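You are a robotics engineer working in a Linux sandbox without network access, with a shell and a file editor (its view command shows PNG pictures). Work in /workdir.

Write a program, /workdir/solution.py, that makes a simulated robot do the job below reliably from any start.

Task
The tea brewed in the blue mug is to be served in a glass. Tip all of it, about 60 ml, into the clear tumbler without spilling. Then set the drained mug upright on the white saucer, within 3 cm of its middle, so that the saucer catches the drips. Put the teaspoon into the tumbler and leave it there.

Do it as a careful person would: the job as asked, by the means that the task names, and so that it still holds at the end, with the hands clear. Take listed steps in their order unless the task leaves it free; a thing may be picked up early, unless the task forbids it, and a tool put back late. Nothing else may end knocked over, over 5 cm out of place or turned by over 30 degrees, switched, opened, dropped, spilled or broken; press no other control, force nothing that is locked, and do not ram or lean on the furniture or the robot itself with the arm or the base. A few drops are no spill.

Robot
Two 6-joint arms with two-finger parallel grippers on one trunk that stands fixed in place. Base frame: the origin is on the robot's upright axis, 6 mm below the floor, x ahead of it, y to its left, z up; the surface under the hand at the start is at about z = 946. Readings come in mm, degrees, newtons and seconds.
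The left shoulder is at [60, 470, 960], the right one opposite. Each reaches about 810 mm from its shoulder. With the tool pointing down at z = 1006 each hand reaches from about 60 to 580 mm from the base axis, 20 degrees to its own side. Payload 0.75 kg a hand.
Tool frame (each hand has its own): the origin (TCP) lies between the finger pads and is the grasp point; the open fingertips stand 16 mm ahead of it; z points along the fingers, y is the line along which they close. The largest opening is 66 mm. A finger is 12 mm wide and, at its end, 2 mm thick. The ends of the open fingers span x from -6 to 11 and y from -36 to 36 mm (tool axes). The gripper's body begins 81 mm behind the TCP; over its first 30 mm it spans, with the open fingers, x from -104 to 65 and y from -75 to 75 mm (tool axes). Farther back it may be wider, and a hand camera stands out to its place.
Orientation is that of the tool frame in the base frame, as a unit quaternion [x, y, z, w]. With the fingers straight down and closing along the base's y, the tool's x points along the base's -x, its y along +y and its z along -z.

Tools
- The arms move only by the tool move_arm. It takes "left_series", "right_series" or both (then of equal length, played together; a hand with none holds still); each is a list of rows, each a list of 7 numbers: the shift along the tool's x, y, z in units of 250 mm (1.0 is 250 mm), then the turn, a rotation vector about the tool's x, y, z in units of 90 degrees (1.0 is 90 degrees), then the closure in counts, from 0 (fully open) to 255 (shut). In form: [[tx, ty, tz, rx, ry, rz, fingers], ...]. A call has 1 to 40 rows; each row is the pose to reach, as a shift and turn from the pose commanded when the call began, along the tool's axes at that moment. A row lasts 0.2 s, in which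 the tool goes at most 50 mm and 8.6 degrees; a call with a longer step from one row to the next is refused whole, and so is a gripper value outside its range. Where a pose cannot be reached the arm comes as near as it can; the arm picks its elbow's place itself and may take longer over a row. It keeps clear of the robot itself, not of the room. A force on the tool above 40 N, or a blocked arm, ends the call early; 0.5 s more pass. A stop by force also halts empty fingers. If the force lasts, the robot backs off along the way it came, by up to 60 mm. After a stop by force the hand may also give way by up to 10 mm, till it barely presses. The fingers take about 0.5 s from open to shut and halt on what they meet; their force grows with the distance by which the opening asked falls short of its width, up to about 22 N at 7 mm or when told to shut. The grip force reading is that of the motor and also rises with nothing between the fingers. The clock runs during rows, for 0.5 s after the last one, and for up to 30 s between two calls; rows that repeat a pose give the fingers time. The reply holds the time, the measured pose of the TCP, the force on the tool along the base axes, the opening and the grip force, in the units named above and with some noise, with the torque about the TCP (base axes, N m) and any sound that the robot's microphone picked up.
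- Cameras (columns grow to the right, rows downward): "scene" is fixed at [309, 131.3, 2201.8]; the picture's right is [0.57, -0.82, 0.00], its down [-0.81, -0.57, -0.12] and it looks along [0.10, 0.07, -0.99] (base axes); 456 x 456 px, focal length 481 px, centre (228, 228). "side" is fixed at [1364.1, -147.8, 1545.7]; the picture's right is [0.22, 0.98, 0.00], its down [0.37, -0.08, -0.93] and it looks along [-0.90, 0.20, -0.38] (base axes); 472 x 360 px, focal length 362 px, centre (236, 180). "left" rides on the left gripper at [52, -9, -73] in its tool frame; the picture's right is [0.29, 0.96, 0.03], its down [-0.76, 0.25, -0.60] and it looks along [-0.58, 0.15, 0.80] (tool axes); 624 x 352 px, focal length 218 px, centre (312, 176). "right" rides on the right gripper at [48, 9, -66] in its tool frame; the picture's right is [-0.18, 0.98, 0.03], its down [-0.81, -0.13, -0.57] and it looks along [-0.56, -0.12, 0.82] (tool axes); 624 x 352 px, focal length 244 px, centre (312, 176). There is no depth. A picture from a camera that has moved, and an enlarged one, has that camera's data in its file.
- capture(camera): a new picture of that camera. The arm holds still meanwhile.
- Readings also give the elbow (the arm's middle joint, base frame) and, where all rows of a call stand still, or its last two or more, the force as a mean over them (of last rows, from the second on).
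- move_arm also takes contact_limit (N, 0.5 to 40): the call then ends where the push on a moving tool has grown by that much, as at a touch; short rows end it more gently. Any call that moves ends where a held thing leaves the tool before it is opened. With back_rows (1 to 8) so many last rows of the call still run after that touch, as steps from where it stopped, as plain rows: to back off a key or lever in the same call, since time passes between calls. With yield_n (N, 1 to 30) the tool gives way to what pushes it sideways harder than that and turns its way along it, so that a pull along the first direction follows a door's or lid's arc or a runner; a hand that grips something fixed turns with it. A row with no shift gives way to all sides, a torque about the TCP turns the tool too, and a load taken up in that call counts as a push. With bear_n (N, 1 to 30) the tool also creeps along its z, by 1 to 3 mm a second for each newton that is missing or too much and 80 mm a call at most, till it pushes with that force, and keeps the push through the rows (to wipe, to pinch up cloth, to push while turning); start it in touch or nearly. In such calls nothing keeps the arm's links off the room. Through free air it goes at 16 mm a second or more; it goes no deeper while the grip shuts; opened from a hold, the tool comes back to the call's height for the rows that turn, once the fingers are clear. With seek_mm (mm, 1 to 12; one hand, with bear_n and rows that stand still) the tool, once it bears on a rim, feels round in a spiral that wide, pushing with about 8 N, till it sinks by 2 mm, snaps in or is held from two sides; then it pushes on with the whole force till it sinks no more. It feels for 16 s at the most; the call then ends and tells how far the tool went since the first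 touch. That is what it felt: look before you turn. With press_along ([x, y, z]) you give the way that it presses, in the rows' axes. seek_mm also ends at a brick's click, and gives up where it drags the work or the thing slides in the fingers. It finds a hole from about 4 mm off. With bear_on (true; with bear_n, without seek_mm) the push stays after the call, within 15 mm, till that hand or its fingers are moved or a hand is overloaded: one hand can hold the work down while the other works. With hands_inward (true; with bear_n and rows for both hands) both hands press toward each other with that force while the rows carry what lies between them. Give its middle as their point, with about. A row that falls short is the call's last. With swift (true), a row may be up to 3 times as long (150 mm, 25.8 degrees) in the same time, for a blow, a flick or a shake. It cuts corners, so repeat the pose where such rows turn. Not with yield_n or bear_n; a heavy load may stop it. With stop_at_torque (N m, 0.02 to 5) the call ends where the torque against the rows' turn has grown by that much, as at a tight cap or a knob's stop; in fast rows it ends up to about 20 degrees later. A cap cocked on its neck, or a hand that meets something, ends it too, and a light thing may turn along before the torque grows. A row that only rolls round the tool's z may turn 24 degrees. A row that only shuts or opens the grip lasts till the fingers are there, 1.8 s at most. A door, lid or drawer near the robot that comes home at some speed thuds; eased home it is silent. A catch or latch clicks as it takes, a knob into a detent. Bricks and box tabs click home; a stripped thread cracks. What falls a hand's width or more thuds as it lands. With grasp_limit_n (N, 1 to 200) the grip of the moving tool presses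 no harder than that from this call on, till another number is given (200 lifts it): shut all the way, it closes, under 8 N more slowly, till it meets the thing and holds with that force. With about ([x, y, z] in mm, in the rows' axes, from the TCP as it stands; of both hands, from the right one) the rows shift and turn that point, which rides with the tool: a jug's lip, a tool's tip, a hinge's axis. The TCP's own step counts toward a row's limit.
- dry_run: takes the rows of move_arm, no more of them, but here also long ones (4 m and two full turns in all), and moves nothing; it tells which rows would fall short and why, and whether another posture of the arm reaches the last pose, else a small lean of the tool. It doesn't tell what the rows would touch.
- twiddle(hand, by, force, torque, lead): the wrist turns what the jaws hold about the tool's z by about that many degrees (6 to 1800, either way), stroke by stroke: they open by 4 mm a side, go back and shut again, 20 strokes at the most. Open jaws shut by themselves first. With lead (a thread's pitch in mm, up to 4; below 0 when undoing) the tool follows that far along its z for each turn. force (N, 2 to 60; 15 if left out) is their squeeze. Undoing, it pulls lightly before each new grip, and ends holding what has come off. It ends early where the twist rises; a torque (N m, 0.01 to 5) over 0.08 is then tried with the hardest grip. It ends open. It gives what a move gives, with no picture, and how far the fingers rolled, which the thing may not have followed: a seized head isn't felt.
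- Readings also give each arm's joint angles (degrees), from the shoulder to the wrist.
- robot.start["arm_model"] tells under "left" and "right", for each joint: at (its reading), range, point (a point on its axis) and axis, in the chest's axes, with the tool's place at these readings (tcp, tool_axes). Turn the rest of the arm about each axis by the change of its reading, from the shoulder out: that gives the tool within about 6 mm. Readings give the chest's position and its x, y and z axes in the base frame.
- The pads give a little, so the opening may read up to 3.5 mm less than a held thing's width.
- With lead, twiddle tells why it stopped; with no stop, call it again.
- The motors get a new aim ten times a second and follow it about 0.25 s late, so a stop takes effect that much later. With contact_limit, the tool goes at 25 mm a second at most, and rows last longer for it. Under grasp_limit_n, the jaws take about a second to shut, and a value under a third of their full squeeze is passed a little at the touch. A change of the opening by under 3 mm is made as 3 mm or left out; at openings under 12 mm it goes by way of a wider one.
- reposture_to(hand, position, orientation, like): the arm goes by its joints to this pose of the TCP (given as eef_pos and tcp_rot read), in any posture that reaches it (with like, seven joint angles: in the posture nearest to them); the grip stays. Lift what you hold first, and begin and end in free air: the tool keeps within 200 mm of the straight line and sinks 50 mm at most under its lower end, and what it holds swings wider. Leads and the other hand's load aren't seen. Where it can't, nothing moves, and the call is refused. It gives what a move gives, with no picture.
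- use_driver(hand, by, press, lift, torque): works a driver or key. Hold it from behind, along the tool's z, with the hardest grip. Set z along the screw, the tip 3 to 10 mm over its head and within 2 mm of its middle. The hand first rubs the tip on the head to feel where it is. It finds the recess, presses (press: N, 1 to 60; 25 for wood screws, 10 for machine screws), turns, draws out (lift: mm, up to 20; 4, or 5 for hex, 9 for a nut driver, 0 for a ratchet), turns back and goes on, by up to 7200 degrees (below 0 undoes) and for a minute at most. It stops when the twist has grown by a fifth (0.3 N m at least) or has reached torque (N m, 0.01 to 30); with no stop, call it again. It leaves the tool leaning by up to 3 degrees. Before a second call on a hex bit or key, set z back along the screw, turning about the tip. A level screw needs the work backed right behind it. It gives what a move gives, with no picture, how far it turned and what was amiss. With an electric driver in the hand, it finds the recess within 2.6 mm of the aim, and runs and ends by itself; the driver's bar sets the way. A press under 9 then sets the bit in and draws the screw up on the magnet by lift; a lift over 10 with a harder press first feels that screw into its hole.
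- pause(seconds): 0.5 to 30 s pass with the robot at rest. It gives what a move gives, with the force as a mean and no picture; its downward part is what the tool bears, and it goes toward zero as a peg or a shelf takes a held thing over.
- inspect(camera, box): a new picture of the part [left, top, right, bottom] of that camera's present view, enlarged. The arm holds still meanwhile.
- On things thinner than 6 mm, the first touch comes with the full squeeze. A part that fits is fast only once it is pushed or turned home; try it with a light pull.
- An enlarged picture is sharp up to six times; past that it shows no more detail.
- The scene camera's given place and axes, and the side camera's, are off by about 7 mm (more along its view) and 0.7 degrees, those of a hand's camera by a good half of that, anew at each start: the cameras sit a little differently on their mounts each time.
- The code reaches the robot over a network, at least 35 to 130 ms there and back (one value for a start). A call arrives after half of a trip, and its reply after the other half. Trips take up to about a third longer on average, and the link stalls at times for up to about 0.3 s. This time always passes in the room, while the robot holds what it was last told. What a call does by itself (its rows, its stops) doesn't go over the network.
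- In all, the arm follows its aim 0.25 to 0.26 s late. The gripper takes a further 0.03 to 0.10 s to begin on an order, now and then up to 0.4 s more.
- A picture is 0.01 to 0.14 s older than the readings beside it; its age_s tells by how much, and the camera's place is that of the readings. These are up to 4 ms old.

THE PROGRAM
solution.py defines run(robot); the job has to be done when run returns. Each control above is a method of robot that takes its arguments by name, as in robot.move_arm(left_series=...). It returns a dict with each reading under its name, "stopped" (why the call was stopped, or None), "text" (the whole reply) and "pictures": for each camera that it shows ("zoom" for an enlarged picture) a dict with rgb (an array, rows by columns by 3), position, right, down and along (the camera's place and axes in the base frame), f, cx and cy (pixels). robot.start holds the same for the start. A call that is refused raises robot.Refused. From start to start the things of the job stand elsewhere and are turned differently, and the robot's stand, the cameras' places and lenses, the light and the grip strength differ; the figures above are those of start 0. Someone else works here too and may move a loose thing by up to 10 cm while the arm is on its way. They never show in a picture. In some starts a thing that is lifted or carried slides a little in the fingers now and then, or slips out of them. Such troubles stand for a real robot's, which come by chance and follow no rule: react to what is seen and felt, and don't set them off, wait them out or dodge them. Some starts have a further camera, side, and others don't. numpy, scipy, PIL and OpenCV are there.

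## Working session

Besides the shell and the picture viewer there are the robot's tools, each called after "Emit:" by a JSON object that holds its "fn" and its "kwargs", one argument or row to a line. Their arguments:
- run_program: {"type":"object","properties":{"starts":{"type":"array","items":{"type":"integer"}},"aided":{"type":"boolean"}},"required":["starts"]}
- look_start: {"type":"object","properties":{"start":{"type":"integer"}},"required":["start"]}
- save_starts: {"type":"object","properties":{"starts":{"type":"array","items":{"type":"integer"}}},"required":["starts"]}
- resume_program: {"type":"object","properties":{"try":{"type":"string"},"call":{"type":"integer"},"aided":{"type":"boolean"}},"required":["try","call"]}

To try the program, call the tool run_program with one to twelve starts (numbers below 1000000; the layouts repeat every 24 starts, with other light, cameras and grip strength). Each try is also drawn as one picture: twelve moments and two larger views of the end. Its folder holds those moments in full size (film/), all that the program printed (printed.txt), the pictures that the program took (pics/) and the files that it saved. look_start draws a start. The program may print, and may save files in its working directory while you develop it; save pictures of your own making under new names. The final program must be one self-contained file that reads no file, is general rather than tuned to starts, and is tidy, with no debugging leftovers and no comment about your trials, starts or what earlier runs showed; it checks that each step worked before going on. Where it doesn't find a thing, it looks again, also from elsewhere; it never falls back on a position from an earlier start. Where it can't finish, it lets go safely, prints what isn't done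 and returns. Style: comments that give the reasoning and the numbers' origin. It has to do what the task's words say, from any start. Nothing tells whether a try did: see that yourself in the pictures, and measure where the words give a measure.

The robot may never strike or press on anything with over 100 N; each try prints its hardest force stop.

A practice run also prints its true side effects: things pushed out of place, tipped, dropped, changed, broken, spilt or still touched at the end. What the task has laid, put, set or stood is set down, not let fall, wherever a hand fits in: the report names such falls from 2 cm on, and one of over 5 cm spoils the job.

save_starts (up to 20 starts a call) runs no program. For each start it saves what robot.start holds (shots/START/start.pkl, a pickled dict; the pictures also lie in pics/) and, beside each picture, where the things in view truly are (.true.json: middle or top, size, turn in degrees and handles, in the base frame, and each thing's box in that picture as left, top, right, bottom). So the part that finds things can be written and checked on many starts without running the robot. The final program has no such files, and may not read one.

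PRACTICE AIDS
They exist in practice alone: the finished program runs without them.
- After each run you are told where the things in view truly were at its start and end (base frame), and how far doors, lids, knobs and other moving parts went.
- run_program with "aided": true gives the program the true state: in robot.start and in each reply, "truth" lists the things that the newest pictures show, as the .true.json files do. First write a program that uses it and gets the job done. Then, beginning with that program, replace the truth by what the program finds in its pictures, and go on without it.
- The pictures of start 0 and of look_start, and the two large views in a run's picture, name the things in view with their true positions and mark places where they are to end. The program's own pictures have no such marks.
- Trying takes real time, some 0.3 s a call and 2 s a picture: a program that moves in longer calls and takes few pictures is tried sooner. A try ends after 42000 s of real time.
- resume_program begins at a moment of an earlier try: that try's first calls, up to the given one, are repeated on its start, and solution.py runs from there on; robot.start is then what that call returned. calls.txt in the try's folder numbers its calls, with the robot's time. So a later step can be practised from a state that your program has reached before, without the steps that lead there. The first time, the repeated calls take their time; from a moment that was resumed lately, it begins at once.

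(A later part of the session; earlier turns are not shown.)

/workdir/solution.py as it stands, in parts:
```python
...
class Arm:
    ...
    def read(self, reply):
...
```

```bash
cd /workdir && sed -n 1000,1400p solution.py
```

```text
        # Heights don't show from above. Roundish things of a cup's size are taken to be tall.
        self.others = []
        shown = taken * (cv2.dilate(view.hidden, disc(5)) == 0)
        count, labels = cv2.connectedComponents(cv2.morphologyEx(shown, cv2.MORPH_CLOSE, np.ones((7, 7))))
        for label in range(1, count):
            hull = cv2.convexHull(np.argwhere(labels.T == label))
            centre, radius = cv2.minEnclosingCircle(hull)
            place = standing(view.at_height(np.array(centre), TABLE + 50))
            if (25 < radius * self.GRAIN < 85 and cv2.contourArea(hull) > 1.3 * radius ** 2
                    and view.shows(np.array(centre))
                    and all(apart(place, known) > 80 for known in self.places.values())):
                self.others.append((*place[:2, 3], radius * self.GRAIN, 110.0))

    def room(self, points):
        """How far bare table reaches around each point."""
        view, distance = self.bare
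        return values_at(distance, view.project(points))


# ---------------------------------------------------------------- grips and goals
# tool, entry: the tool's pose in the thing's frame when it holds it, and when the open jaws go in.
# widths: what the jaws read when they hold it. firm: whether the thing can be tipped in this grip;
# the others only do to set it down elsewhere.
Grip = namedtuple('Grip', 'name tool entry opening widths dislike firm')
Hold = namedtuple('Hold', 'arm branch grip')
# paths: the ways to choose from, each a row of the thing's poses that begins in free air.
Goal = namedtuple('Goal', 'paths dislike lets_go rights_itself')

CARRY = 45.0    # things are carried just high enough to pass over the saucer
DEPTH = 24.0    # the mug is held this far behind the fingertips, which leaves it room to slide
LOOSE = 16.0    # an opening in which a handle is just free
EMPTY = 0.6     # shut jaws that read less than this hold nothing


def mug_grips():
    def through(spot, depth, yaw, pitch):
        return spot @ turn('z', yaw) @ turn('y', 90 + pitch) @ shift(*(depth * UP - TIP))

    grips = []
    # From the side, one finger through the handle. Below its crest the bow is straight enough to lie
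    # flat between the pads; on the crest the squeeze would twist it and drive it off the wedges.
    spot = shift(69, 0, 45) @ turn('y', 20)
    for side, pitch, skew in itertools.product((90, -90), (23, 29, 35, 41), (-20, -10, 0, 10, 20)):
        # Taken askew, the mug turns square to the jaws as they go in.
        tool, entry = (through(spot, depth, side, pitch) for depth in (DEPTH, 12))
        entry = standing(spot[:3, 3], skew) @ shift(*-spot[:3, 3]) @ entry
        dislike = (skew / 17) ** 2 + ((pitch - 23) / 20) ** 2
        grips.append(Grip('mug', tool, entry, 24.0, (5.0, 16.0), dislike, True))
    for around, side, pitch in itertools.product(range(60, 301, 30), (90, -90), (50, 65, 80)):
        # By the wall from above.
        tool = turn('z', around) @ through(shift(MUG_R - 2.5, 0, MUG_H - 6), DEPTH, side, pitch)
        grips.append(Grip('mug', tool, tool, 32.0, (EMPTY, 16.0), 1.5 + ((85 - pitch) / 45) ** 2, False))
    return grips


def spoon_grips():
    grips = []
    # By the handle's edges, from where it stands 6 mm high; nearer its end the tips get no purchase.
    # Slanted jaws have one tip in the air, so they need the neck, which stands higher still.
    spots = [(-23, 0)] + [(-8, roll) for roll in (-14, 0, 14)] + [(6, roll) for roll in (-42, -28, 28, 42)]
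    for (x, roll), yaw, lean, skew in itertools.product(spots, (0, 180), range(-42, 57, 14), (-25, 0, 25)):
        spot = shift(x, 0, np.interp(x, SPOON[:, 0], SPOON[:, 2]) - 1)
        slant = turn('x', roll) @ turn('y', 180 - lean) @ turn('z', yaw) @ shift(*-TIP)
        lowest = min(apply(spot @ slant, finger_corners(side, LOOSE, 1))[:, 2].min() for side in (-1, 1))
        slant = slant @ shift(z=-lowest / slant[2, 2])
        # Leaning, a fingertip stands on one corner, which counts the more the lower the handle is.
        dislike = (roll / 40) ** 2 + (lean / (6 * spot[2, 3] + 8)) ** 4 + (skew / 30) ** 2
        grips.append(Grip('spoon', spot @ slant, spot @ turn('z', skew) @ slant, 28.0, (EMPTY, 11.0), dislike, True))
    return grips


GRIPS = {'mug': mug_grips(), 'spoon': spoon_grips()}

# Balls (x, y, z, radius) that cover a carried thing, and upright cylinders (x, radius, top) that
# cover a standing one.
CARRIED = {'mug': np.array([(*26 * heading(a)[:2], z, 16) for a in np.arange(0, 360, 45.0) for z in (14, 81)]
                           + [(0, 0, MUG_H / 2, MUG_R)]),
           'spoon': np.array([(-60, 0, 3, 10), (0, 0, 9, 8), (30, 0, 8, 14), (56, 0, 8, 14)], float)}
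STANDING = {'mug': [(0, MUG_R, MUG_H), (62, 16, 86)], 'glass': [(0, GLASS_R, GLASS_H)],
            'saucer': [(0, SAUCER_R, SAUCER_H)], 'spoon': [(-47, 24, 8), (0, 24, 14), (47, 24, 14)]}

# The pour as (tilt, lip short of the glass's axis, lip above its rim). 60 ml reach the lip at about
# 67 degrees and 90 ml at 60, so the lip is in place by 55. It stays as low as 14 mm between the
# mug's wall and the rim allow, and a little short of the middle because a full stream arcs forward.
POUR = np.array([(0, 70, 48), (15, 60, 47), (30, 43, 46), (45, 21, 43), (55, 9, 39), (65, 7, 31),
                 (75, 7, 24), (88, 5, 19), (100, 3, 17), (112, 1, 17)], float)


def pouring(glass):
    """From any side of the glass, over the lip opposite the handle or a little beside it."""
    tilt, short, above = POUR.T
    lips = np.array([shift(-x, 0, GLASS_H + z) for x, z in zip(short, above)]) @ turn('y', tilt)
    choices = list(itertools.product(range(0, 360, 10), (-30, -15, 0, 15, 30)))
    paths = [standing(glass[:3, 3], way) @ lips @ shift(-MUG_R, 0, -MUG_H) @ turn('z', 180 + beside)
             for way, beside in choices]
    return Goal(np.array(paths), np.array([(beside / 60) ** 2 for _, beside in choices]), False, False)


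def setting_down(places, dislike=0.0):
    above = places.copy()
    above[:, 2, 3] = TABLE + CARRY
    return Goal(np.stack([above, places], 1), dislike, True, True)


def onto_saucer(saucer):
    return setting_down(shift(z=SAUCER_FLOOR) @ saucer @ turn('z', np.arange(0, 360, 10.0)))


def into_glass(glass):
    """Bowl first down the middle, then leaning toward the rim on which it is to rest."""
    choices = list(itertools.product(range(0, 360, 15), (-20, 20), (2, 10, 22)))
    tip = shift(-SPOON_HALF, 0, -SPOON[-1, 2])
    paths = [[standing(glass[:3, 3], way) @ shift(-x * np.sign(lean), 0, z) @ turn('y', 90 + share * lean) @ tip
              for x, z, share in ((3, GLASS_H + 35, 0.4), (3, GLASS_H, 0.4), (8, 45, 0.5), (15, GLASS_FLOOR + gap, 1))]
             for way, lean, gap in choices]
    # Leaning away from the hand, it sinks out of the jaws by itself. It is let go above the floor
    # only where the fingers would otherwise come too near the rim.
    return Goal(np.array(paths), np.array([0.5 * (lean > 0) + (gap / 14) ** 2 for _, lean, gap in choices]),
                True, False)


# ---------------------------------------------------------------- planning
def overhead(arm, tools):
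    """The tool poses raised clear of everything, and drawn in till the wrist is 540 mm from the shoulder."""
    out = tools.copy()
    out[..., 2, 3] = np.maximum(out[..., 2, 3], TABLE + 240)
    wrist = out[..., :3, 3] - HAND * out[..., :3, 2] - arm.shoulder
    excess = np.hypot(wrist[..., 0], wrist[..., 1]) - np.sqrt(np.maximum(540 ** 2 - wrist[..., 2] ** 2, 200 ** 2))
    out[..., :3, 3] -= np.maximum(excess, 0)[..., None] * heading(bearing(wrist))
    return out


def way_in(arm, tools):
    """Stations on the way to a grip: overhead, two for looking, 45 mm before the thing, and at it."""
    near = tools @ shift(z=-45)
    # A level hand has to come down behind the thing. A steep one is above it already, and with the
    # arm stretched it has to give way toward the shoulder as it rises.
    level = np.hypot(tools[..., 0, 2], tools[..., 1, 2])[..., None, None] ** 4
    back = near + level * (shift(z=15) @ tools @ shift(z=-85) - near)
    top = overhead(arm, back)
    second = back + 0.15 * (1 - level) * (top - back)
    return np.stack([top, back + 0.42 * (top - back), second, near, tools], -3)


def as_gripped(grip, place):
    """The thing's pose once it has turned square to the jaws."""
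    return place @ placed(grip.entry, grip.tool) @ inv(grip.tool)


class Planner:
    """Chooses among grips and paths by cost: the sum of what each lacks in margin."""

    REGRIP = 3.0        # cost of having to set the thing down and take it anew
    IMPATIENCE = 0.15   # with each choice worked out, the next has to promise this much more gain

    def __init__(self, table, arms):
        self.table, self.arms = table, arms
        self.failed = []        # holds that did not work
        self.cornered = False   # whether margins may be given up because there is no other way

    def lack(self, value, least, ample):
        """0 where the value is ample, 3 at the least that is safe, and infinite a quarter of the way
        beyond. Half of the way beyond lie the joints' real limits."""
        share = np.maximum((ample - value) / (ample - least), 0)
        return np.where(share > (1.5 if self.cornered else 1.25), np.inf, share ** 2 + 2 * share ** 8)

    def gaps(self, balls, radii, arm, but):
        """Least distance, for each path, between the balls and all that stands on the table."""
        cylinders = [(*(place @ shift(x))[:2, 3], radius, top, name == 'glass')
                     for name, place in self.table.places.items() if name != but for x, radius, top in STANDING[name]]
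        cylinders += [(*other.rest[:2, 3], 110.0, 600.0, False) for other in self.arms if other is not arm]
        gap = np.inf
        for x, y, radius, top, hollow in cylinders + [(*other, False) for other in self.table.others]:
            beside = np.hypot(balls[..., 0] - x, balls[..., 1] - y) - radius
            beside = np.abs(beside) if hollow else np.maximum(beside, 0)
            gap = np.minimum(gap, (np.hypot(beside, np.maximum(balls[..., 2] - TABLE - top, 0)) - radii).min((1, 2)))
        return gap

    def cost(self, hold, tools, lifted=False, swept=False, opening=LOOSE):
        """Cost of each row of tool poses. lifted: the thing's weight is on the hand. swept: the
        thing itself has to keep clear of the others too."""
        arm, branch, grip = hold
        q = arm.joints(tools, branch)
        low, high = q.min(1).T, q.max(1).T
        load = float(lifted and grip.name == 'mug')
        # The joints' ranges, less some degrees. With the elbow under 40, friction reads as a force
        # that stops the arm. With the wrist straight its two rolling joints whirl, and it may come
        # nearer to that when it makes up for a mug that slides.
        cost = (self.lack(high[1], 67, 58) + 2 * self.lack(low[2], 42, 64) + self.lack(high[2], 160, 145)
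                + self.lack((branch * q[..., 4]).min(1), 11 + 3 * load, 25 + 7 * load)
                + self.lack(low[4], -99, -88) + self.lack(high[4], 120, 110)
                + self.lack(np.abs(q[..., [3, 5]]).max((1, 2)), 165, 145)
                + self.lack(sag(q, load)[0].max(1), arm.strength, arm.strength - 0.2))
        cost[(np.abs(np.diff(q, axis=1)) > 90).any((1, 2))] = np.inf
        able = np.isfinite(cost)
        if not able.any():
            return cost
        tools, q = tools[able], q[able]
        hand = hand_balls(opening)
        body = hand[:, 3] > 12
        elbow = arm.shoulder + (turn('z', q[..., 0]) @ turn('y', q[..., 1] + CRANK))[..., None, :3, 2] * UPPER_ARM
        forearm = elbow + np.linspace(0, 0.85, 6)[:, None] * (apply(tools, -HAND * UP[None]) - elbow)
        balls = apply(tools, hand[:, :3])
        # The fingers are what the cameras aim, so they do with 5 mm less margin than the rest.
        gap = np.minimum(self.gaps(balls, hand[:, 3] - 5 * ~body, arm, grip.name),
                         self.gaps(forearm, 38.0, arm, grip.name))
        if swept:
            thing = CARRIED[grip.name]
            gap = np.minimum(gap, self.gaps(apply(tools @ inv(grip.tool), thing[:, :3]), thing[:, 3], arm, grip.name))
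        floor = (balls[:, :, body, 2] - hand[body, 3]).min((1, 2)) - TABLE
        cost[able] += 2 * self.lack(gap, 6, 26) + self.lack(floor, 8, 22)
        return cost

    def entry_cost(self, hold, places, leaving=False):
        """Cost of reaching for the thing at each place, or of leaving it there."""
        grip = hold.grip
        way = way_in(hold.arm, places @ (placed(grip.tool, grip.entry) if leaving else grip.entry))
        parts = np.arange(3)[:, None, None] / 3
        between = way[:, :-1, None] + parts * np.diff(way, axis=1)[:, :, None]
        tools = np.concatenate([between.reshape(len(way), -1, 4, 4), way[:, -1:]], 1)
        return self.cost(hold, tools, opening=LOOSE if leaving else grip.opening)

    def goal_cost(self, hold, goal):
        if not (hold.grip.firm or goal.rights_itself):
            return np.full(len(goal.paths), np.inf)
        cost = goal.dislike + self.cost(hold, goal.paths @ hold.grip.tool, lifted=True)
        able = np.isfinite(cost)
        if goal.lets_go and able.any():
            cost[able] += 0.5 * self.entry_cost(hold, goal.paths[able, -1], leaving=True)
        return cost

    def lift_off(self, hold, place):
        """Cost, last pose on the table and first pose in the air. At full stretch the shoulder cannot
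        raise the mug, so from there it is first drawn nearer on the table."""
        inward = bearing(hold.arm.shoulder - place[:3, 3])
        choices = list(itertools.product((0, 15, 30, 50, 75), (0, -30, 30, -60, 60), (0, 25)))
        parts = np.linspace(0, 1, 4)
        slides = np.array([[shift(*part * far * heading(inward + aside)) for part in parts]
                           for far, aside, _ in choices]) @ place
        lifts = np.array([[shift(*part * (CARRY * UP + slant * heading(inward + aside))) for part in parts]
                          for _, aside, slant in choices]) @ slides[:, -1:]
        far, tool = np.array(choices)[:, 0], hold.grip.tool
        cost = (np.where(far > 0, 0.2 + far / 200 + 0.3 * self.cost(hold, slides[:, 1:] @ tool, swept=True), 0)
                + 0.5 * self.cost(hold, lifts @ tool, lifted=True)
                + 0.2 * self.cost(hold, lifts[:, 2:] @ tool, swept=True))
        k = np.argmin(cost)
        return cost[k], slides[k, -1], lifts[k, -1]

    def route(self, hold, start, end):
        """Cost and corners of the best way for the held thing: straight, round the glass or over it."""
        middle = nudged(start, twist_between(start, end) / 2)
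        ways = [[end]]
        for around, radius in itertools.product(np.arange(0, 360, 45.0), (130, 230)):
            corner = middle.copy()
            corner[:2, 3] = (self.table.places['glass'][:3, 3] + radius * heading(around))[:2]
            ways.append([corner, end])
        ways.append([shift(z=max(TABLE + MUG_H + 30 - pose[2, 3], 1)) @ pose for pose in (start, end)] + [end])
        best = np.inf, None
        for way in ways:
            poses = sampled([start] + way, 20, 6)
            steps = np.diff(poses[:, :3, 3], axis=0)
            swing = np.linalg.norm(twist_between(start, end)[3:])
            effort = (np.linalg.norm(steps, axis=1).sum() + 4 * np.abs(steps[:, 2]).sum() + 2 * swing) / 2000
            cost = self.cost(hold, poses[None, 1:] @ hold.grip.tool, lifted=True, swept=True)[0]
            best = min(best, (0.5 * cost + effort, way), key=first)
            if cost < 0.1:
                break
        return best

    def onward(self, hold, start, goals, bound=np.inf):
        """Cost, route and path for the first goal, chosen with an eye to the later ones."""
        costs = self.goal_cost(hold, goals[0])
        # A path that begins near the present pose is the likelier to be reachable from it.
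        paths = goals[0].paths
        turns = np.linalg.norm(paths[:, 0, :3, :3] - start[:3, :3], axis=(1, 2))
        best = bound, None, None
        for tried, k in enumerate(np.argsort(costs + 0.1 * turns)[:30]):
            if costs[k] + self.IMPATIENCE * tried >= best[0]:
                break
            cost, way = self.route(hold, start, paths[k, 0])
            cost += costs[k]
            if goals[1:] and cost < best[0]:
                cost += self.onward(hold, paths[k, 0], goals[1:], self.REGRIP)[0]
            if cost < best[0]:
                best = cost, way, paths[k]
        return best

    def holds(self, name):
        return [Hold(*choice) for choice in itertools.product(self.arms, (1, -1), GRIPS[name])]

    def dislike(self, hold):
        """A hold that failed is liked less, and so are others of that arm at the same spot."""
        alike = [0.7 + 0.7 * (other.grip is hold.grip) for other in self.failed
                 if other.arm is hold.arm and apart(other.grip.tool, hold.grip.tool) < 7]
        return hold.grip.dislike + sum(alike)

    def outlook(self, hold, goals):
        """The least that the goals can cost in this hold, leaving the routes aside."""
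        costs = [self.goal_cost(hold, goal).min() for goal in goals]
        return self.dislike(hold) + costs[0] + np.minimum(costs[1:], self.REGRIP).sum()

    def best_hold(self, name, place, goals):
        """Cost and hold in which to take the thing from that place to the goals; None if there is none."""
        entries = [(self.entry_cost(hold, place[None])[0], hold) for hold in self.holds(name)]
        ranked = sorted(((entry + self.outlook(hold, goals), entry + self.dislike(hold), hold)
                         for entry, hold in entries if np.isfinite(entry)), key=first)
        best = np.inf, None
        for tried, (least, spent, hold) in enumerate(ranked):
            if least + self.IMPATIENCE * tried >= best[0]:
                break
            lift, _, lifted = self.lift_off(hold, as_gripped(hold.grip, place))
            cost, way, _ = self.onward(hold, lifted, goals, best[0] - spent)
            if way and spent + lift + cost < best[0]:
                best = spent + lift + cost, hold
        return best

    def bare_places(self, name):
        grid = itertools.product(range(340, 720, 40), range(-640, 680, 40))
        places = np.concatenate([shift(x, y, TABLE) @ turn('z', np.arange(0, 360, 30.0)) for x, y in grid])
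        for x, radius, _ in STANDING[name]:
            places = places[self.table.room((places @ shift(x))[:, :3, 3]) > radius + 25]
        return places

    def better_places(self, name, goals):
        """The goal of setting the thing down on bare table from where the goals can be reached.
        As a last resort any place will do, the nearer to the goal the better: a new grip opens new ways."""
        places = self.bare_places(name)

        def distances(pose):
            return np.linalg.norm(places[:, :2, 3] - pose[:2, 3], axis=1)

        worth = 3 * self.REGRIP + distances(goals[0].paths[0, -1]) / 100
        for arm, firm in itertools.product(self.arms, (True, False)):
            outlooks = [(self.outlook(hold, goals), hold) for hold in self.holds(name)
                        if hold.arm is arm and hold.grip.firm == firm]
            for outlook, hold in sorted(outlooks, key=first)[:6]:
                if outlook < worth.max():
                    worth = np.minimum(worth, outlook + self.entry_cost(hold, places))
        return setting_down(places, 2 * worth + distances(self.table.places[name]) / 1000)


# ---------------------------------------------------------------- handling a thing
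Plan = namedtuple('Plan', 'cost way path righting')


def edge_drop(slant):
    """How far the edge of the mug's foot hangs below its middle at that slant."""
    return MUG_FOOT_R * np.sin(np.radians(slant))


class Hands:
    """Takes, carries and sets down one thing at a time."""

    def __init__(self, table, planner):
        self.table, self.planner = table, planner
        self.hold = None
        self.aloft = False      # whether the held thing has been lifted to its carrying height
        self.righting = 1.0     # the share of the slip's turn that the hand makes up for

    def actual(self):
        """The hold as it is, with the slip."""
        arm, _, grip = self.hold
        turned, sits = (arm.slip(share * arm.error) @ inv(grip.tool) for share in (self.righting, 1.0))
        return self.hold._replace(grip=grip._replace(tool=inv(placed(turned, sits))))

    def carried(self):
        """Where the held thing is believed to be."""
        return self.hold.arm.pose @ inv(self.actual().grip.tool)

    def plan(self, goals):
        """The best plan for the held thing. Righting it fully can put the hand's camera on the table,
        so it may be set down aslant; it then comes upright by itself."""
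        plans = []
        slip = max(np.linalg.norm(self.hold.arm.error[12:]), 1.0)
        # On its edge the mug would fall over from 38 degrees on, so more than 26 are a last resort.
        slants = {*np.linspace(0, min(slip, 26), 3), min(slip, 33)} if goals[0].rights_itself and slip > 3 else {0.0}
        for slant in slants:
            self.righting = 1 - slant / slip
            raised = goals[0]._replace(paths=shift(z=edge_drop(slant)) @ goals[0].paths)
            cost, way, path = self.planner.onward(self.actual(), self.carried(), [raised] + goals[1:])
            plans.append(Plan(cost + (slant / 12) ** 2 + max(slant - 26, 0), way, path, self.righting))
        return min(plans, key=first)

    def set_out(self, plan):
        self.righting = plan.righting
        self.carry(plan.way)

    # ------------------------------------------------------------ looking
    def sight_ahead(self, arm, name):
        """Correct the arm by a thing on the table that its camera shows. Returns whether it did."""
        view, look, place = arm.view(), LOOKS[name], self.table.places[name]
        self.table.confirm(name)
        sight = view.trace(look[0], place)[0].mean(0) - view.pose[:3, 3]
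        reach = 8 + 3 * arm.scatter()
        fits = []
        # The distance sets the size in the picture, which sliding the outline about cannot find.
        for farther in reach * np.linspace(-0.7, 0.7, 7):
            poses = shift(*(farther * unit(sight))) @ place @ turn('z', (0, -4, 4))
            guess = view.search(look, poses, reach * view.f / np.linalg.norm(sight), 2.0)[0][1]
            fits.append(view.fit(look, guess, [8, 8, 8, 3, 3, 4], 6))
        fit = max(fits, key=lambda fit: fit.support * fit.in_view)
```

```bash
cd /workdir && sed -n 1400,1810p solution.py
```

```text
        fit = max(fits, key=lambda fit: fit.support * fit.in_view)
        if fit.in_view < 0.2 or fit.support < {'mug': 0.55, 'spoon': 0.5}[name]:
            # The arm may be farther off than was thought, so the next look searches more widely.
            arm.doubt[6:9, 6:9] += 4.0 ** 2 * np.eye(3)
            return False
        believed = arm.pose
        arm.learn(lambda error: believed @ inv(arm.links(error)[2]) @ place, fit, view, [0.7, 0.7, 0.7, 1.5, 1.5, 2])
        return True

    def sight_mug(self):
        """Correct arm and slip by where the overhead camera shows the held mug. Returns the picture."""
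        arm, _, grip = self.hold

        def expect(error):
            return arm.links(error)[2] @ arm.slip(error) @ inv(grip.tool)

        pose = believed = expect(arm.error)
        view = self.table.zoom((pose @ shift(z=60))[:3, 3], 120, arm)
        # The glaze is 0.3 and more bluer than the table. Shadows reach 0.2, and the dark fingers 0.45.
        blue, dark = view.excess('blue'), view.excess('dark')
        likeness = np.clip((blue - 0.23) / 0.12, -1, 1) * ((dark < 0.6) | (blue < 0.03) | (blue > 0.47))
        pivot = shift(*grip.tool[:3, 3])
        for reach, angles in ((30, (range(-24, 25, 8), range(-16, 17, 8), (-10, 0, 10))),
                              (6, [(-4, 0, 4)] * 2 + [range(-8, 9, 4)]), (4, [(-2, 0, 2)] * 3)):
            turned = [pose @ nudged(pivot, np.array([0, 0, 0, *a])) @ inv(pivot) for a in itertools.product(*angles)]
            pose = view.cover(likeness, mug_patches, turned, reach, believed)[1]
        # Counted from the rim's middle, a tilt leaves the plainest edges where they are.
        rim = shift(z=MUG_H)
        fit = view.fit(counted_from(rim, LOOKS['mug']), pose @ rim, [5, 5, 5, 2, 2, 3], 3)
        if fit.in_view > 0.35 and fit.support > 0.45:
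            # A foot that hides under the rim gives no edge, but the filled shape has shown the tilt.
            fit.information[3:, 3:] += (np.eye(3) - np.outer(pose[:3, 2], pose[:3, 2])) / 4.0 ** 2
            arm.allow_slip([1.5, 0.5, 1.5, 2, 3, 2])
            arm.learn(lambda error: expect(error) @ rim, fit, view, [1, 1, 1, 1.5, 1.5, 2])
        return view

    def sight_fingers(self, arm):
        """Correct the arm by where the overhead camera shows its fingers, unless the hand hides them."""
        view = self.table.zoom(arm.pose[:3, 3], 90, arm)
        # They are about 1.0 darker than the table, the tea 0.5.
        likeness = np.clip((view.excess('dark') - 0.7) / 0.15, -1, 1)
        turned = [nudged(arm.pose, np.array([0, 0, 0, 0, 0, yaw])) for yaw in range(-8, 9, 2)]
        agreement, pose = view.cover(likeness, finger_patches(arm.width), turned, 25, arm.pose)
        spine = [finger_corners(side, arm.width, s)[4:].mean(0) for side in (-1, 1) for s in range(8, 50, 4)]
        plain = values_at((likeness > 0) & (view.hidden == 0), view.project(apply(pose, np.array(spine))))
        if agreement > 0.55 and plain.mean() > 0.7:
            # This gives their place across the line of sight to about 3 mm, and nothing else.
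            sight = unit((pose - view.pose)[:3, 3])
            information = np.pad(np.eye(3) - np.outer(sight, sight), (0, 3)) / 3.0 ** 2
            arm.learn(lambda error: arm.links(error)[2], Fit(pose, information, 1.0, agreement), view, np.ones(6))

    # ------------------------------------------------------------ acting
    def approach(self, hold):
        """Bring the open jaws to 30 mm before the grip, looking on the way. Returns the pose ahead."""
        arm, branch, grip = hold
        top, high, low, near, entry = way_in(arm, self.table.places[grip.name] @ grip.entry)
        arm.way_back = []
        arm.swing_to(top, branch)
        arm.way_back = [top]
        seen = False
        for station in (high, low, near, entry @ shift(z=-30)):
            arm.go([station], 70.0)
            arm.way_back.insert(0, station)
            # From afar one good look will do. Close by, a thing that isn't seen may have been moved.
            seen = self.sight_ahead(arm, grip.name) or (seen and station is low)
            if not seen and station is not high:
                raise Trouble(f'the {arm.side} hand does not see the {grip.name} where it should be')
            if station is low:
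                arm.set_opening(grip.opening)
        return entry

    def take(self, hold):
        arm, _, grip = hold
        entry = self.approach(hold)
        place = as_gripped(grip, self.table.places[grip.name])
        if grip.name == 'spoon':
            # The handle is 3 mm high, so the tips have to be on the table. Slanted jaws leave it as they close.
            arm.settle(shift(z=12) @ entry, 1.5)
            arm.touch_down(shift(z=12) @ entry)
            arm.set_opening(LOOSE)
            arm.touch_down(shift(z=arm.pose[2, 3] - entry[2, 3]) @ entry)
            arm.error[8] += np.clip(entry[2, 3] - arm.pose[2, 3], -5, 5)
        else:
            arm.settle(entry @ shift(z=-26), 1.5)
            arm.go([entry], 30.0)
            arm.opening = LOOSE
            arm.go([place @ grip.tool], 15.0, touching=True)
        arm.set_opening(0.0)
        arm.wait(0.5)
        if not grip.widths[0] < arm.width < grip.widths[1]:
            width = arm.width
            arm.set_opening(grip.opening)
            raise Trouble(f'the jaws shut to {width:.1f} mm, which is not the {grip.name}')
        self.hold, self.righting = hold, 1.0
        balls = CARRIED[grip.name]
        arm.cargo = np.c_[apply(inv(grip.tool), balls[:, :3]), balls[:, 3]]
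        arm.allow_slip([2, 1, 2, 6, 6, 6], anew=True)
        self.lift(place)

    def lift(self, place):
        arm, _, grip = self.hold
        _, drawn, lifted = self.planner.lift_off(self.hold, place)
        if apart(drawn, place) > 1:
            self.carry([drawn], 25.0, touching=True)
        arm.bear(float(grip.name == 'mug'))
        self.carry([lifted], 40.0)
        if self.carried()[2, 3] < lifted[2, 3] - 12:
            raise Trouble(f'the {arm.side} arm does not get the {grip.name} up')
        self.aloft = True
        if grip.name == 'mug':
            self.sight_mug()
            self.clear_saucer()

    def clear_saucer(self):
        """Raise a mug that is low, or hangs aslant, till it can pass over the saucer."""
        pose = self.carried()
        lowest = pose[2, 3] - edge_drop(tilt_of(pose)) - TABLE
        if lowest < SAUCER_H + 10:
            self.carry([shift(z=CARRY - lowest) @ pose], 40.0)

    def carry(self, poses, speed=90.0, spin=25.0, touching=False):
        arm, _, grip = self.actual()
        arm.go(np.asarray(poses) @ grip.tool, speed, spin, touching)
        if arm.width < EMPTY:
            raise Trouble(f'the {grip.name} has slipped out of the jaws')

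    def set_down(self, place):
        arm, _, grip = self.actual()
        above = shift(z=12) @ place @ grip.tool
        arm.settle(above, 2.0, 40.0)
        arm.touch_down(above)
        self.let_go()

    def let_go(self):
        arm, _, grip = self.hold
        self.aloft = False
        # The arm would spring up by the weight that it no longer bears.
        arm.bear(0.0)
        out = arm.pose
        if grip.name == 'mug' and grip.firm:
            # With the grip eased, the hand goes along as the mug comes upright on its foot.
            drop = edge_drop(tilt_of(out @ arm.slip(arm.error) @ inv(grip.tool)))
            out = shift(z=-drop) @ self.carried() @ grip.tool @ inv(arm.slip(self.righting * arm.error))
            arm.squeeze = 3.0
            arm.go([out], 10.0, touching=True)
        for _ in range(3):
            arm.set_opening(LOOSE + 2)
            arm.go([out @ shift(z=-45)], 30.0)
            # Jaws that shut on nothing show that the thing has stayed behind.
            arm.set_opening(0.0)
            if arm.width < EMPTY:
                self.forget(way_in(arm, out)[2::-1])
                arm.retire()
                return
            arm.set_opening(LOOSE)
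            out = shift(z=out[2, 3] - arm.pose[2, 3] - 4) @ arm.pose
            arm.go([out], 15.0, touching=True)
        raise Trouble(f'the {grip.name} does not come off the fingers')

    def forget(self, way_back):
        """Note that the hand is empty."""
        arm = self.hold.arm
        arm.bear(0.0)
        arm.squeeze, arm.cargo, arm.way_back = FIRM, np.zeros((0, 4)), list(way_back)
        self.hold, self.aloft = None, False

    def put_aside(self, plan):
        if not plan.way:
            raise Trouble(f'there is no way on with the {self.hold.grip.name}')
        self.set_out(plan)
        if self.hold.grip.name == 'mug':
            self.sight_mug()
        self.set_down(plan.path[-1])

    def put_anywhere(self):
        """Set the held thing down on bare table, if need be by a way without margins."""
        goals = [setting_down(self.planner.bare_places(self.hold.grip.name))]
        self.planner.cornered = True
        plan = self.plan(goals)
        self.planner.cornered = False
        self.put_aside(plan)

    def recover(self, troubles):
        """Bring a held thing to where it is safe. The more troubles in a row, the farther back to begin."""
        arm, _, grip = self.hold
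        if arm.width < EMPTY:
            back = arm.pose @ shift(z=-35)
            self.forget([back, overhead(arm, back)])
        elif not self.aloft:
            if arm.load:
                # The shoulder may be weaker than was thought; the next plan asks less of it.
                arm.strength -= 0.08
            if not arm.opening:
                arm.touch_down(arm.pose)
            self.let_go()
        elif troubles == 1 and grip.name == 'mug':
            self.clear_saucer()
        elif troubles <= 2:
            # Straight up as far as the arm reaches, for the spoon may be in the glass.
            rungs = (shift(z=z) @ arm.pose for z in np.arange(10, TABLE + 220 - arm.pose[2, 3], 10))
            able = itertools.takewhile(lambda rung: leeway(arm.joints(rung, arm.branch)) > 10, rungs)
            arm.go([*able, overhead(arm, arm.pose)], 60.0)
        else:
            self.put_anywhere()


# ---------------------------------------------------------------- the job
Step = namedtuple('Step', 'text thing target goal action done')


def tea_shows(view, vessel):
    """How much browner than the picture as a whole a vessel's inside is. The line of sight through
    the axis at half height passes the rim and meets the tea wherever the vessel stands."""
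    brown = view.shade('brown')
    spots = [(x, y, 55.0) for x in range(-8, 9, 2) for y in range(-8, 9, 2)]
    return float(np.median(values_at(brown, view.project(apply(vessel, np.array(spots))))) - np.median(brown))


def spoon_shows(view, glass):
    """The share of the tea's face that has sharp edges, as far as it shows through the glass's mouth.
    Tea alone has none; it stands about 25 mm high, and 7 mm are kept from its gleaming border."""
    inside = np.zeros_like(view.hidden)
    for radius, height in ((26, 25), (GLASS_R - 7, GLASS_H)):
        circle = view.project(apply(glass, radius * heading(np.arange(0, 360, 10.0)) + height * UP))
        inside += cv2.fillConvexPoly(np.zeros_like(inside), circle.astype(np.int32), 1)
    face = (inside == 2) & (view.hidden == 0)
    # The grain makes steps of up to 0.1 in this shade, and steel against tea about 0.5.
    steps = cv2.morphologyEx(cv2.GaussianBlur(view.shade('pale'), (0, 0), 1.5), cv2.MORPH_GRADIENT, disc(5))
    return np.sum(steps[face] > 0.2) / (face.sum() + 1)


class Job:
    ROUNDS, PATIENCE = 30, 8    # steps, detours and retries in all, and troubles in a row

    def __init__(self, robot):
        self.robot = robot
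        self.arms = [Arm(robot, side) for side in ('left', 'right')]
        self.table = Table(robot, self.arms)
        self.planner = Planner(self.table, self.arms)
        self.hands = Hands(self.table, self.planner)
        self.unseen = list(LOOKS)
        self.pours, self.drained, self.spoon_in_glass = 0, False, False
        self.steps = [
            Step('tip the tea into the tumbler', 'mug', 'glass', pouring, self.pour, lambda: self.drained),
            Step('set the mug on the saucer', 'mug', 'saucer', onto_saucer, self.stand_on_saucer, self.on_saucer),
            Step('put the spoon into the tumbler', 'spoon', 'glass', into_glass, self.put_in_glass,
                 lambda: self.spoon_in_glass)]

    # ------------------------------------------------------------ finding the things
    def find_spoon(self, views):
        """Look first where it ought to be. One that slipped out of the jaws may have fallen into the glass."""
        glass = self.table.fits.get('glass')
        shows = self.drained and 'glass' not in self.unseen and spoon_shows(glass.view, glass.pose) > 0.05
        on_table = not (shows and self.spoon_in_glass) and self.table.find('spoon', views)
        self.spoon_in_glass = shows and not on_table
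        if self.spoon_in_glass:
            self.table.places.pop('spoon', None)
        return on_table or shows

    def search(self, views):
        for name in list(self.unseen):
            if self.find_spoon(views) if name == 'spoon' else self.table.find(name, views):
                self.unseen.remove(name)

    def survey(self):
        """Find all things anew. What isn't found may lie under an arm, so then the arms swing to
        either side, and all other cameras help to look."""
        table, hold = self.table, self.hands.hold
        self.unseen = [name for name in LOOKS if not hold or name != hold.grip.name]
        table.whole = table.capture('scene')
        self.search([table.whole])
        if self.unseen:
            tops = [overhead(arm, arm.pose) for arm in self.arms]
            for outward in (40, -30):
                for arm, top in zip(self.arms, tops):
                    swing = standing(arm.shoulder, outward * np.sign(arm.shoulder[1])) @ shift(*-arm.shoulder)
                    if outward > 0 or not hold:
                        arm.way_back = []
                        arm.go([top, swing @ top], 80.0)
                self.search([table.capture(camera) for camera in ('scene', 'side')
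                             if camera in self.robot.start['pictures']] + [arm.view() for arm in self.arms])
                if not self.unseen:
                    break
            self.retire()
        if table.places and not table.bare:
            table.level()
        if table.places and not hold:
            table.chart()

    def retire(self):
        for arm in self.arms:
            if not self.hands.hold or arm is not self.hands.hold.arm:
                arm.retire()

    # ------------------------------------------------------------ the steps
    def pour(self, path):
        hands, arm = self.hands, self.hands.hold.arm
        tools = path @ hands.actual().grip.tool
        try:
            # Up to 55 degrees nothing runs out; till then the aim is checked and mended.
            for begin, end in ((0, 1), (1, 4), (4, 5)):
                hands.carry(path[begin:end], 60.0, 15.0)
                hands.sight_mug()
                self.table.confirm('glass')
                tools[end:] = path[end:] @ hands.actual().grip.tool
                if np.isinf(self.planner.cost(hands.actual(), tools[None, end:], lifted=True)[0]):
                    raise Trouble('the mug has slid too far in the fingers to be tipped this way')
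            hands.carry(path[4:5], 30.0, 10.0)
            # Then briskly: a trickle would cling to the mug's wall and break into drops that splash.
            hands.carry(path[5:], 120.0, 30.0)
            arm.wait(5.0)
            self.pours += 1
        finally:
            # The hand goes back the way it came, which is known to be free.
            if arm.width > EMPTY:
                passed = max(np.sum(POUR[:, 0] < tilt_of(hands.carried())), 1)
                arm.go(tools[:passed][::-1], 60.0, 20.0)
        view = hands.sight_mug()
        # Tea reads about 0.7 and the wet floor under 0.4. If it is still there, it is tipped once more.
        self.drained = tea_shows(view, hands.carried()) < 0.5 or self.pours >= 2

    def stand_on_saucer(self, path):
        for station in (path[0], shift(z=20) @ path[-1]):
            self.hands.carry([station], 40.0)
            self.hands.sight_mug()
            self.table.confirm('saucer')
        self.hands.set_down(path[-1])

    def on_saucer(self):
        """The task allows 30 mm; 8 of them are kept for the error of the measurement."""
        places = self.table.places
        held = self.hands.hold and self.hands.hold.grip.name == 'mug'
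        return not held and not {'mug', 'saucer'} & set(self.unseen) and apart(places['mug'], places['saucer']) < 22

    def put_in_glass(self, path):
        hands = self.hands
        for station in path[:2]:
            hands.carry([station], 50.0)
            hands.sight_fingers(hands.hold.arm)
            self.table.confirm('glass')
        hands.carry(path[1:], 30.0)
        hands.let_go()
        self.spoon_in_glass = True

    def advance(self, steps):
        """Do the first of the steps, or move its thing to where it can be done."""
        step, hands, planner, places = steps[0], self.hands, self.planner, self.table.places
        name = step.thing
        for needed in (name, step.target):
            if needed in self.unseen:
                raise Trouble(f'the {needed} is not to be seen')
        goals = [s.goal(places[s.target]) for s in steps if s.thing == name and s.target in places]
        if not hands.hold:
            cost, hold = planner.best_hold(name, places[name], goals)
            if cost > planner.REGRIP:
                detour, mover = planner.best_hold(name, places[name], [planner.better_places(name, goals)])
                hold = mover if detour + planner.REGRIP < cost else hold
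            if not hold:
                raise Trouble(f'no hand can reach the {name}')
            # It stays on this list unless it works.
            planner.failed.append(hold)
            hands.take(hold)
            planner.failed.pop()
        plan = hands.plan(goals)
        if plan.cost > planner.REGRIP:
            detour = hands.plan([planner.better_places(name, goals)])
            if detour.cost + planner.REGRIP <= plan.cost:
                hands.put_aside(detour)
                return
        self.table.confirm(step.target)
        hands.set_out(plan)
        step.action(plan.path)

    def work(self):
        """Go on with the first step that the pictures don't show as done."""
        troubles = 0
        for _ in range(self.ROUNDS):
            try:
                if troubles and self.hands.hold:
                    self.hands.recover(troubles)
                if troubles or not self.hands.hold:
                    self.retire()
                    self.survey()
                steps = [step for step in self.steps if not step.done()]
                if not steps or troubles >= self.PATIENCE:
                    return
                self.advance(steps)
                troubles = 0
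            except (Trouble, self.robot.Refused) as trouble:
                print('Trouble:', trouble)
                troubles += 1

    def leave(self):
        """Set down what is still held, and take the hands away."""
        if self.hands.hold:
            self.hands.put_anywhere()
        self.retire()


def run(robot):
    job = Job(robot)
    for part in (job.work, job.leave):
        try:
            part()
        except (Trouble, robot.Refused) as trouble:
            print('Trouble:', trouble)
    undone = [step.text for step in job.steps if not step.done()]
    print('Not done: ' + '; '.join(undone) if undone else 'Done.')
```

```bash
cd /workdir && python3 - <<'E'
import ast,re
src=open('solution.py').read(); t=ast.parse(src)
names=set()
for n in ast.walk(t):
    if isinstance(n,(ast.FunctionDef,ast.ClassDef)): names.add(n.name)
    if isinstance(n,ast.Name) and isinstance(n.ctx,ast.Store): names.add(n.id)
    if isinstance(n,ast.Attribute) and isinstance(n.ctx,ast.Store): names.add(n.attr)
print([n for n in names if len(re.findall(r'\b'+n+r'\b',src))<2])
for f in ast.walk(t):
    if isinstance(f,ast.FunctionDef):
        st={n.id for n in ast.walk(f) if isinstance(n,ast.Name) and isinstance(n.ctx,ast.Store)}|{a.arg for a in f.args.args}
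        ld={n.id for n in ast.walk(f) if isinstance(n,ast.Name) and isinstance(n.ctx,ast.Load)}
        u=st-ld-{'_','self'}
        if u: print(f.name,u)
E
md5sum solution.py; cp solution.py solution_v2_clean.py
```

```text
[]
7400cf771a9b3e90280d9afd5674a643  solution.py
```

Emit:
{"fn": "run_program", "kwargs": {
  "starts": [7008,7009,7010,7011,7012,7013,7014,7015,7016,7017,7018,7019]
}}

```text
start 7008: the program ran to its end; ended at 201 s after 178 calls; force stops 0; side effects: none; picture: runs/048_start7008/film.png
truly, at the start (base frame, mm): blue mug middle [664.0, 326.0, 993.0], turned -98.0 degrees; tumbler middle [542.0, 256.0, 992.0], turned 122.0 degrees; saucer middle [340.0, 102.0, 956.0], turned -80.0 degrees; teaspoon middle [582.0, 553.0, 953.0], turned -98.0 degrees; bamboo trivet middle [413.0, -156.0, 950.0], turned -112.0 degrees
truly, at the end (base frame, mm): blue mug middle [336.0, 83.0, 999.0], turned -107.0 degrees; tumbler middle [542.0, 256.0, 992.0], turned 122.0 degrees; saucer middle [340.0, 102.0, 956.0], turned -80.0 degrees; teaspoon middle [555.0, 256.0, 1013.0], turned 168.0 degrees; bamboo trivet middle [413.0, -156.0, 950.0], turned -112.0 degrees
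truly, parts that move: near cable flap turns from 0 (shut) to 100 (open) degrees: -0 at the start, -0 to -0 on the way, -0 at the end; far cable flap turns from 0 (shut) to 100 (open) degrees: -0 at the start, -0 to -0 on the way, -0 at the end
Done.

start 7009: the program ran to its end; ended at 195 s after 167 calls; force stops 0; side effects: none; picture: runs/048_start7009/film.png
truly, at the start (base frame, mm): blue mug middle [544.0, -25.0, 979.0], turned -78.0 degrees; tumbler middle [537.0, 158.0, 978.0], turned 82.0 degrees; saucer middle [358.0, -39.0, 942.0], turned 72.0 degrees; teaspoon middle [517.0, 267.0, 939.0], turned -131.0 degrees; bamboo trivet middle [412.0, -430.0, 936.0], turned -69.0 degrees; milk jug middle [601.0, 636.0, 982.0], turned 132.0 degrees
truly, at the end (base frame, mm): blue mug middle [345.0, -55.0, 986.0], turned -129.0 degrees; tumbler middle [537.0, 158.0, 978.0], turned 82.0 degrees; saucer middle [358.0, -39.0, 942.0], turned 72.0 degrees; teaspoon middle [550.0, 159.0, 1000.0], turned 166.0 degrees; bamboo trivet middle [412.0, -430.0, 936.0], turned -69.0 degrees
truly, parts that move: near cable flap turns from 0 (shut) to 100 (open) degrees: -0 at the start, -0 to -0 on the way, -0 at the end; far cable flap turns from 0 (shut) to 100 (open) degrees: -0 at the start, -0 to -0 on the way, -0 at the end
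Done.

start 7010: the program ran to its end; ended at 159 s after 123 calls; force stops 0; side effects: none; picture: runs/048_start7010/film.png
truly, at the start (base frame, mm): blue mug middle [721.0, -164.0, 989.0], turned -91.0 degrees; tumbler middle [469.0, 118.0, 988.0], turned 150.0 degrees; saucer middle [582.0, -173.0, 952.0], turned -177.0 degrees; teaspoon middle [535.0, 309.0, 949.0], turned -180.0 degrees; bamboo trivet middle [428.0, -533.0, 946.0], turned -137.0 degrees
truly, at the end (base frame, mm): blue mug middle [581.0, -192.0, 995.0], turned -101.0 degrees; tumbler middle [469.0, 118.0, 988.0], turned 150.0 degrees; saucer middle [582.0, -173.0, 952.0], turned -177.0 degrees; teaspoon middle [482.0, 117.0, 1009.0], turned 165.0 degrees; bamboo trivet middle [428.0, -533.0, 946.0], turned -137.0 degrees
truly, parts that move: near cable flap turns from 0 (shut) to 100 (open) degrees: -0 at the start, -0 to -0 on the way, -0 at the end; far cable flap turns from 0 (shut) to 100 (open) degrees: -0 at the start, -0 to -0 on the way, -0 at the end
Done.

start 7011: the program ran to its end; ended at 200 s after 176 calls; force stops 0; side effects: none; picture: runs/048_start7011/film.png
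truly, at the start (base frame, mm): blue mug middle [598.0, 223.0, 993.0], turned -79.0 degrees; tumbler middle [585.0, 419.0, 992.0], turned 170.0 degrees; saucer middle [442.0, 167.0, 956.0], turned 92.0 degrees; teaspoon middle [569.0, 626.0, 953.0], turned 167.0 degrees; bamboo trivet middle [529.0, -150.0, 950.0], turned -40.0 degrees
truly, at the end (base frame, mm): blue mug middle [448.0, 149.0, 999.0], turned -79.0 degrees; tumbler middle [585.0, 419.0, 992.0], turned 170.0 degrees; saucer middle [442.0, 167.0, 956.0], turned 92.0 degrees; teaspoon middle [596.0, 412.0, 1013.0], turned 135.0 degrees; bamboo trivet middle [529.0, -150.0, 950.0], turned -40.0 degrees
truly, parts that move: near cable flap turns from 0 (shut) to 100 (open) degrees: -0 at the start, -0 to -0 on the way, -0 at the end; far cable flap turns from 0 (shut) to 100 (open) degrees: -0 at the start, -0 to -0 on the way, -0 at the end
Done.

start 7012: the program ran to its end; ended at 138 s after 121 calls; force stops 0; side effects: none; picture: runs/048_start7012/film.png
truly, at the start (base frame, mm): blue mug middle [671.0, 583.0, 994.0], turned -58.0 degrees; tumbler middle [492.0, 705.0, 993.0], turned 11.0 degrees; saucer middle [569.0, 471.0, 957.0], turned 127.0 degrees; teaspoon middle [343.0, 845.0, 954.0], turned -82.0 degrees
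truly, at the end (base frame, mm): blue mug middle [587.0, 459.0, 1000.0], turned -44.0 degrees; tumbler middle [492.0, 705.0, 993.0], turned 11.0 degrees; saucer middle [569.0, 471.0, 957.0], turned 127.0 degrees; teaspoon middle [496.0, 717.0, 1014.0], turned -105.0 degrees
truly, parts that move: near cable flap turns from 0 (shut) to 100 (open) degrees: -0 at the start, -0 to -0 on the way, -0 at the end; far cable flap turns from 0 (shut) to 100 (open) degrees: -0 at the start, -0 to -0 on the way, -0 at the end
Done.

start 7013: the program ran to its end; ended at 229 s after 194 calls; force stops 0; side effects: none; picture: runs/048_start7013/film.png
truly, at the start (base frame, mm): blue mug middle [570.0, -159.0, 979.0], turned -81.0 degrees; tumbler middle [478.0, 63.0, 978.0], turned -84.0 degrees; saucer middle [348.0, -276.0, 942.0], turned 61.0 degrees; teaspoon middle [587.0, 241.0, 939.0], turned -168.0 degrees; bamboo trivet middle [469.0, -488.0, 936.0], turned -56.0 degrees; milk jug middle [652.0, 490.0, 982.0], turned 77.0 degrees
truly, at the end (base frame, mm): blue mug middle [340.0, -295.0, 985.0], turned -93.0 degrees; tumbler middle [478.0, 63.0, 978.0], turned -84.0 degrees; saucer middle [349.0, -276.0, 942.0], turned 60.0 degrees; teaspoon middle [491.0, 61.0, 1000.0], turned 158.0 degrees; bamboo trivet middle [469.0, -488.0, 936.0], turned -56.0 degrees; milk jug middle [652.0, 490.0, 982.0], turned 77.0 degrees
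truly, parts that move: near cable flap turns from 0 (shut) to 100 (open) degrees: -0 at the start, -0 to -0 on the way, -0 at the end; far cable flap turns from 0 (shut) to 100 (open) degrees: -0 at the start, -0 to -0 on the way, -0 at the end
Trouble: the spoon is no longer where it was
Done.

start 7014: the program ran to its end; ended at 178 s after 145 calls; force stops 0; side effects: none; picture: runs/048_start7014/film.png
truly, at the start (base frame, mm): blue mug middle [665.0, -438.0, 981.0], turned -92.0 degrees; tumbler middle [492.0, -361.0, 979.0], turned 13.0 degrees; saucer middle [392.0, -550.0, 943.0], turned 10.0 degrees; teaspoon middle [374.0, -224.0, 941.0], turned -172.0 degrees; milk jug middle [646.0, 307.0, 983.0], turned 123.0 degrees
truly, at the end (base frame, mm): blue mug middle [406.0, -565.0, 987.0], turned -45.0 degrees; tumbler middle [492.0, -361.0, 979.0], turned 13.0 degrees; saucer middle [392.0, -550.0, 943.0], turned 10.0 degrees; teaspoon middle [502.0, -369.0, 1001.0], turned 150.0 degrees; milk jug middle [646.0, 307.0, 983.0], turned 123.0 degrees
truly, parts that move: near cable flap turns from 0 (shut) to 100 (open) degrees: -0 at the start, -0 to -0 on the way, -0 at the end; far cable flap turns from 0 (shut) to 100 (open) degrees: -0 at the start, -0 to -0 on the way, -0 at the end
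Trouble: the right hand does not see the spoon where it should be
Done.

start 7015: the program ran to its end; ended at 202 s after 174 calls; force stops 0; side effects: none; picture: runs/048_start7015/film.png
truly, at the start (base frame, mm): blue mug middle [613.0, -10.0, 980.0], turned -94.0 degrees; tumbler middle [477.0, 93.0, 979.0], turned 96.0 degrees; saucer middle [490.0, -40.0, 943.0], turned -17.0 degrees; teaspoon middle [518.0, 240.0, 940.0], turned 141.0 degrees; bamboo trivet middle [469.0, -358.0, 937.0], turned -118.0 degrees
truly, at the end (base frame, mm): blue mug middle [493.0, -56.0, 987.0], turned -89.0 degrees; tumbler middle [477.0, 93.0, 979.0], turned 96.0 degrees; saucer middle [490.0, -40.0, 943.0], turned -17.0 degrees; teaspoon middle [490.0, 92.0, 1000.0], turned 165.0 degrees; bamboo trivet middle [469.0, -358.0, 937.0], turned -118.0 degrees
truly, parts that move: near cable flap turns from 0 (shut) to 100 (open) degrees: -0 at the start, -0 to -0 on the way, -0 at the end; far cable flap turns from 0 (shut) to 100 (open) degrees: -0 at the start, -0 to -0 on the way, -0 at the end
Done.

start 7016: the program ran to its end; ended at 145 s after 125 calls; force stops 0; side effects: none; picture: runs/048_start7016/film.png
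truly, at the start (base frame, mm): blue mug middle [639.0, -29.0, 984.0], turned -105.0 degrees; tumbler middle [523.0, 36.0, 983.0], turned 124.0 degrees; saucer middle [529.0, -292.0, 947.0], turned -76.0 degrees; teaspoon middle [428.0, 158.0, 944.0], turned -179.0 degrees; bamboo trivet middle [494.0, -536.0, 940.0], turned -108.0 degrees; milk jug middle [680.0, 528.0, 987.0], turned 79.0 degrees
truly, at the end (base frame, mm): blue mug middle [524.0, -312.0, 990.0], turned -108.0 degrees; tumbler middle [523.0, 35.0, 983.0], turned 124.0 degrees; saucer middle [529.0, -292.0, 947.0], turned -76.0 degrees; teaspoon middle [536.0, 33.0, 1004.0], turned 168.0 degrees; bamboo trivet middle [494.0, -536.0, 940.0], turned -108.0 degrees
truly, parts that move: near cable flap turns from 0 (shut) to 100 (open) degrees: -0 at the start, -0 to -0 on the way, -0 at the end; far cable flap turns from 0 (shut) to 100 (open) degrees: -0 at the start, -0 to -0 on the way, -0 at the end
Done.

start 7017: the program ran to its end; ended at 198 s after 170 calls; force stops 0; side effects: none; picture: runs/048_start7017/film.png
truly, at the start (base frame, mm): blue mug middle [663.0, -91.0, 980.0], turned -77.0 degrees; tumbler middle [515.0, 117.0, 979.0], turned 51.0 degrees; saucer middle [454.0, -138.0, 943.0], turned 112.0 degrees; teaspoon middle [490.0, 289.0, 940.0], turned 136.0 degrees; bamboo trivet middle [514.0, -480.0, 937.0], turned -75.0 degrees; milk jug middle [610.0, 585.0, 983.0], turned 152.0 degrees
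truly, at the end (base frame, mm): blue mug middle [436.0, -133.0, 986.0], turned -170.0 degrees; tumbler middle [515.0, 117.0, 979.0], turned 51.0 degrees; saucer middle [454.0, -137.0, 943.0], turned 112.0 degrees; teaspoon middle [522.0, 106.0, 1000.0], turned 122.0 degrees; bamboo trivet middle [514.0, -480.0, 937.0], turned -75.0 degrees; milk jug middle [610.0, 585.0, 983.0], turned 152.0 degrees
truly, parts that move: near cable flap turns from 0 (shut) to 100 (open) degrees: -0 at the start, -0 to -0 on the way, -0 at the end; far cable flap turns from 0 (shut) to 100 (open) degrees: -0 at the start, -0 to -0 on the way, -0 at the end
Done.

start 7018: the program ran to its end; ended at 272 s after 220 calls; force stops 0; side effects: none; picture: runs/048_start7018/film.png
truly, at the start (base frame, mm): blue mug middle [670.0, -340.0, 989.0], turned -98.0 degrees; tumbler middle [483.0, -170.0, 987.0], turned -164.0 degrees; saucer middle [436.0, -419.0, 951.0], turned 15.0 degrees; teaspoon middle [508.0, -41.0, 948.0], turned 116.0 degrees; bamboo trivet middle [404.0, -761.0, 945.0], turned -85.0 degrees
truly, at the end (base frame, mm): blue mug middle [428.0, -436.0, 995.0], turned -137.0 degrees; tumbler middle [483.0, -170.0, 987.0], turned -164.0 degrees; saucer middle [436.0, -419.0, 951.0], turned 16.0 degrees; teaspoon middle [495.0, -166.0, 1008.0], turned -161.0 degrees; bamboo trivet middle [404.0, -761.0, 945.0], turned -85.0 degrees
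truly, parts that move: near cable flap turns from 0 (shut) to 100 (open) degrees: -0 at the start, -0 to -0 on the way, -0 at the end; far cable flap turns from 0 (shut) to 100 (open) degrees: -0 at the start, -0 to -0 on the way, -0 at the end
Trouble: the left arm stopped in row 7 (left hand): the held thing left the tool; the commanded pose is now the measured one
Done.

start 7019: the program ran to its end; ended at 141 s after 123 calls; force stops 0; side effects: none; picture: runs/048_start7019/film.png
truly, at the start (base frame, mm): blue mug middle [705.0, 166.0, 995.0], turned -109.0 degrees; tumbler middle [703.0, 302.0, 994.0], turned 30.0 degrees; saucer middle [382.0, 52.0, 958.0], turned -124.0 degrees; teaspoon middle [625.0, 491.0, 955.0], turned -53.0 degrees; bamboo trivet middle [448.0, -263.0, 952.0], turned -133.0 degrees
truly, at the end (base frame, mm): blue mug middle [364.0, 52.0, 1001.0], turned -179.0 degrees; tumbler middle [703.0, 302.0, 994.0], turned 30.0 degrees; saucer middle [382.0, 52.0, 958.0], turned -124.0 degrees; teaspoon middle [707.0, 288.0, 1014.0], turned 105.0 degrees; bamboo trivet middle [448.0, -263.0, 952.0], turned -133.0 degrees
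truly, parts that move: near cable flap turns from 0 (shut) to 100 (open) degrees: -0 at the start, -0 to -0 on the way, -0 at the end; far cable flap turns from 0 (shut) to 100 (open) degrees: -0 at the start, -0 to -0 on the way, -0 at the end
Trouble: the left arm stopped in row 4 (left hand): the held thing left the tool; the commanded pose is now the measured one
Done.
```

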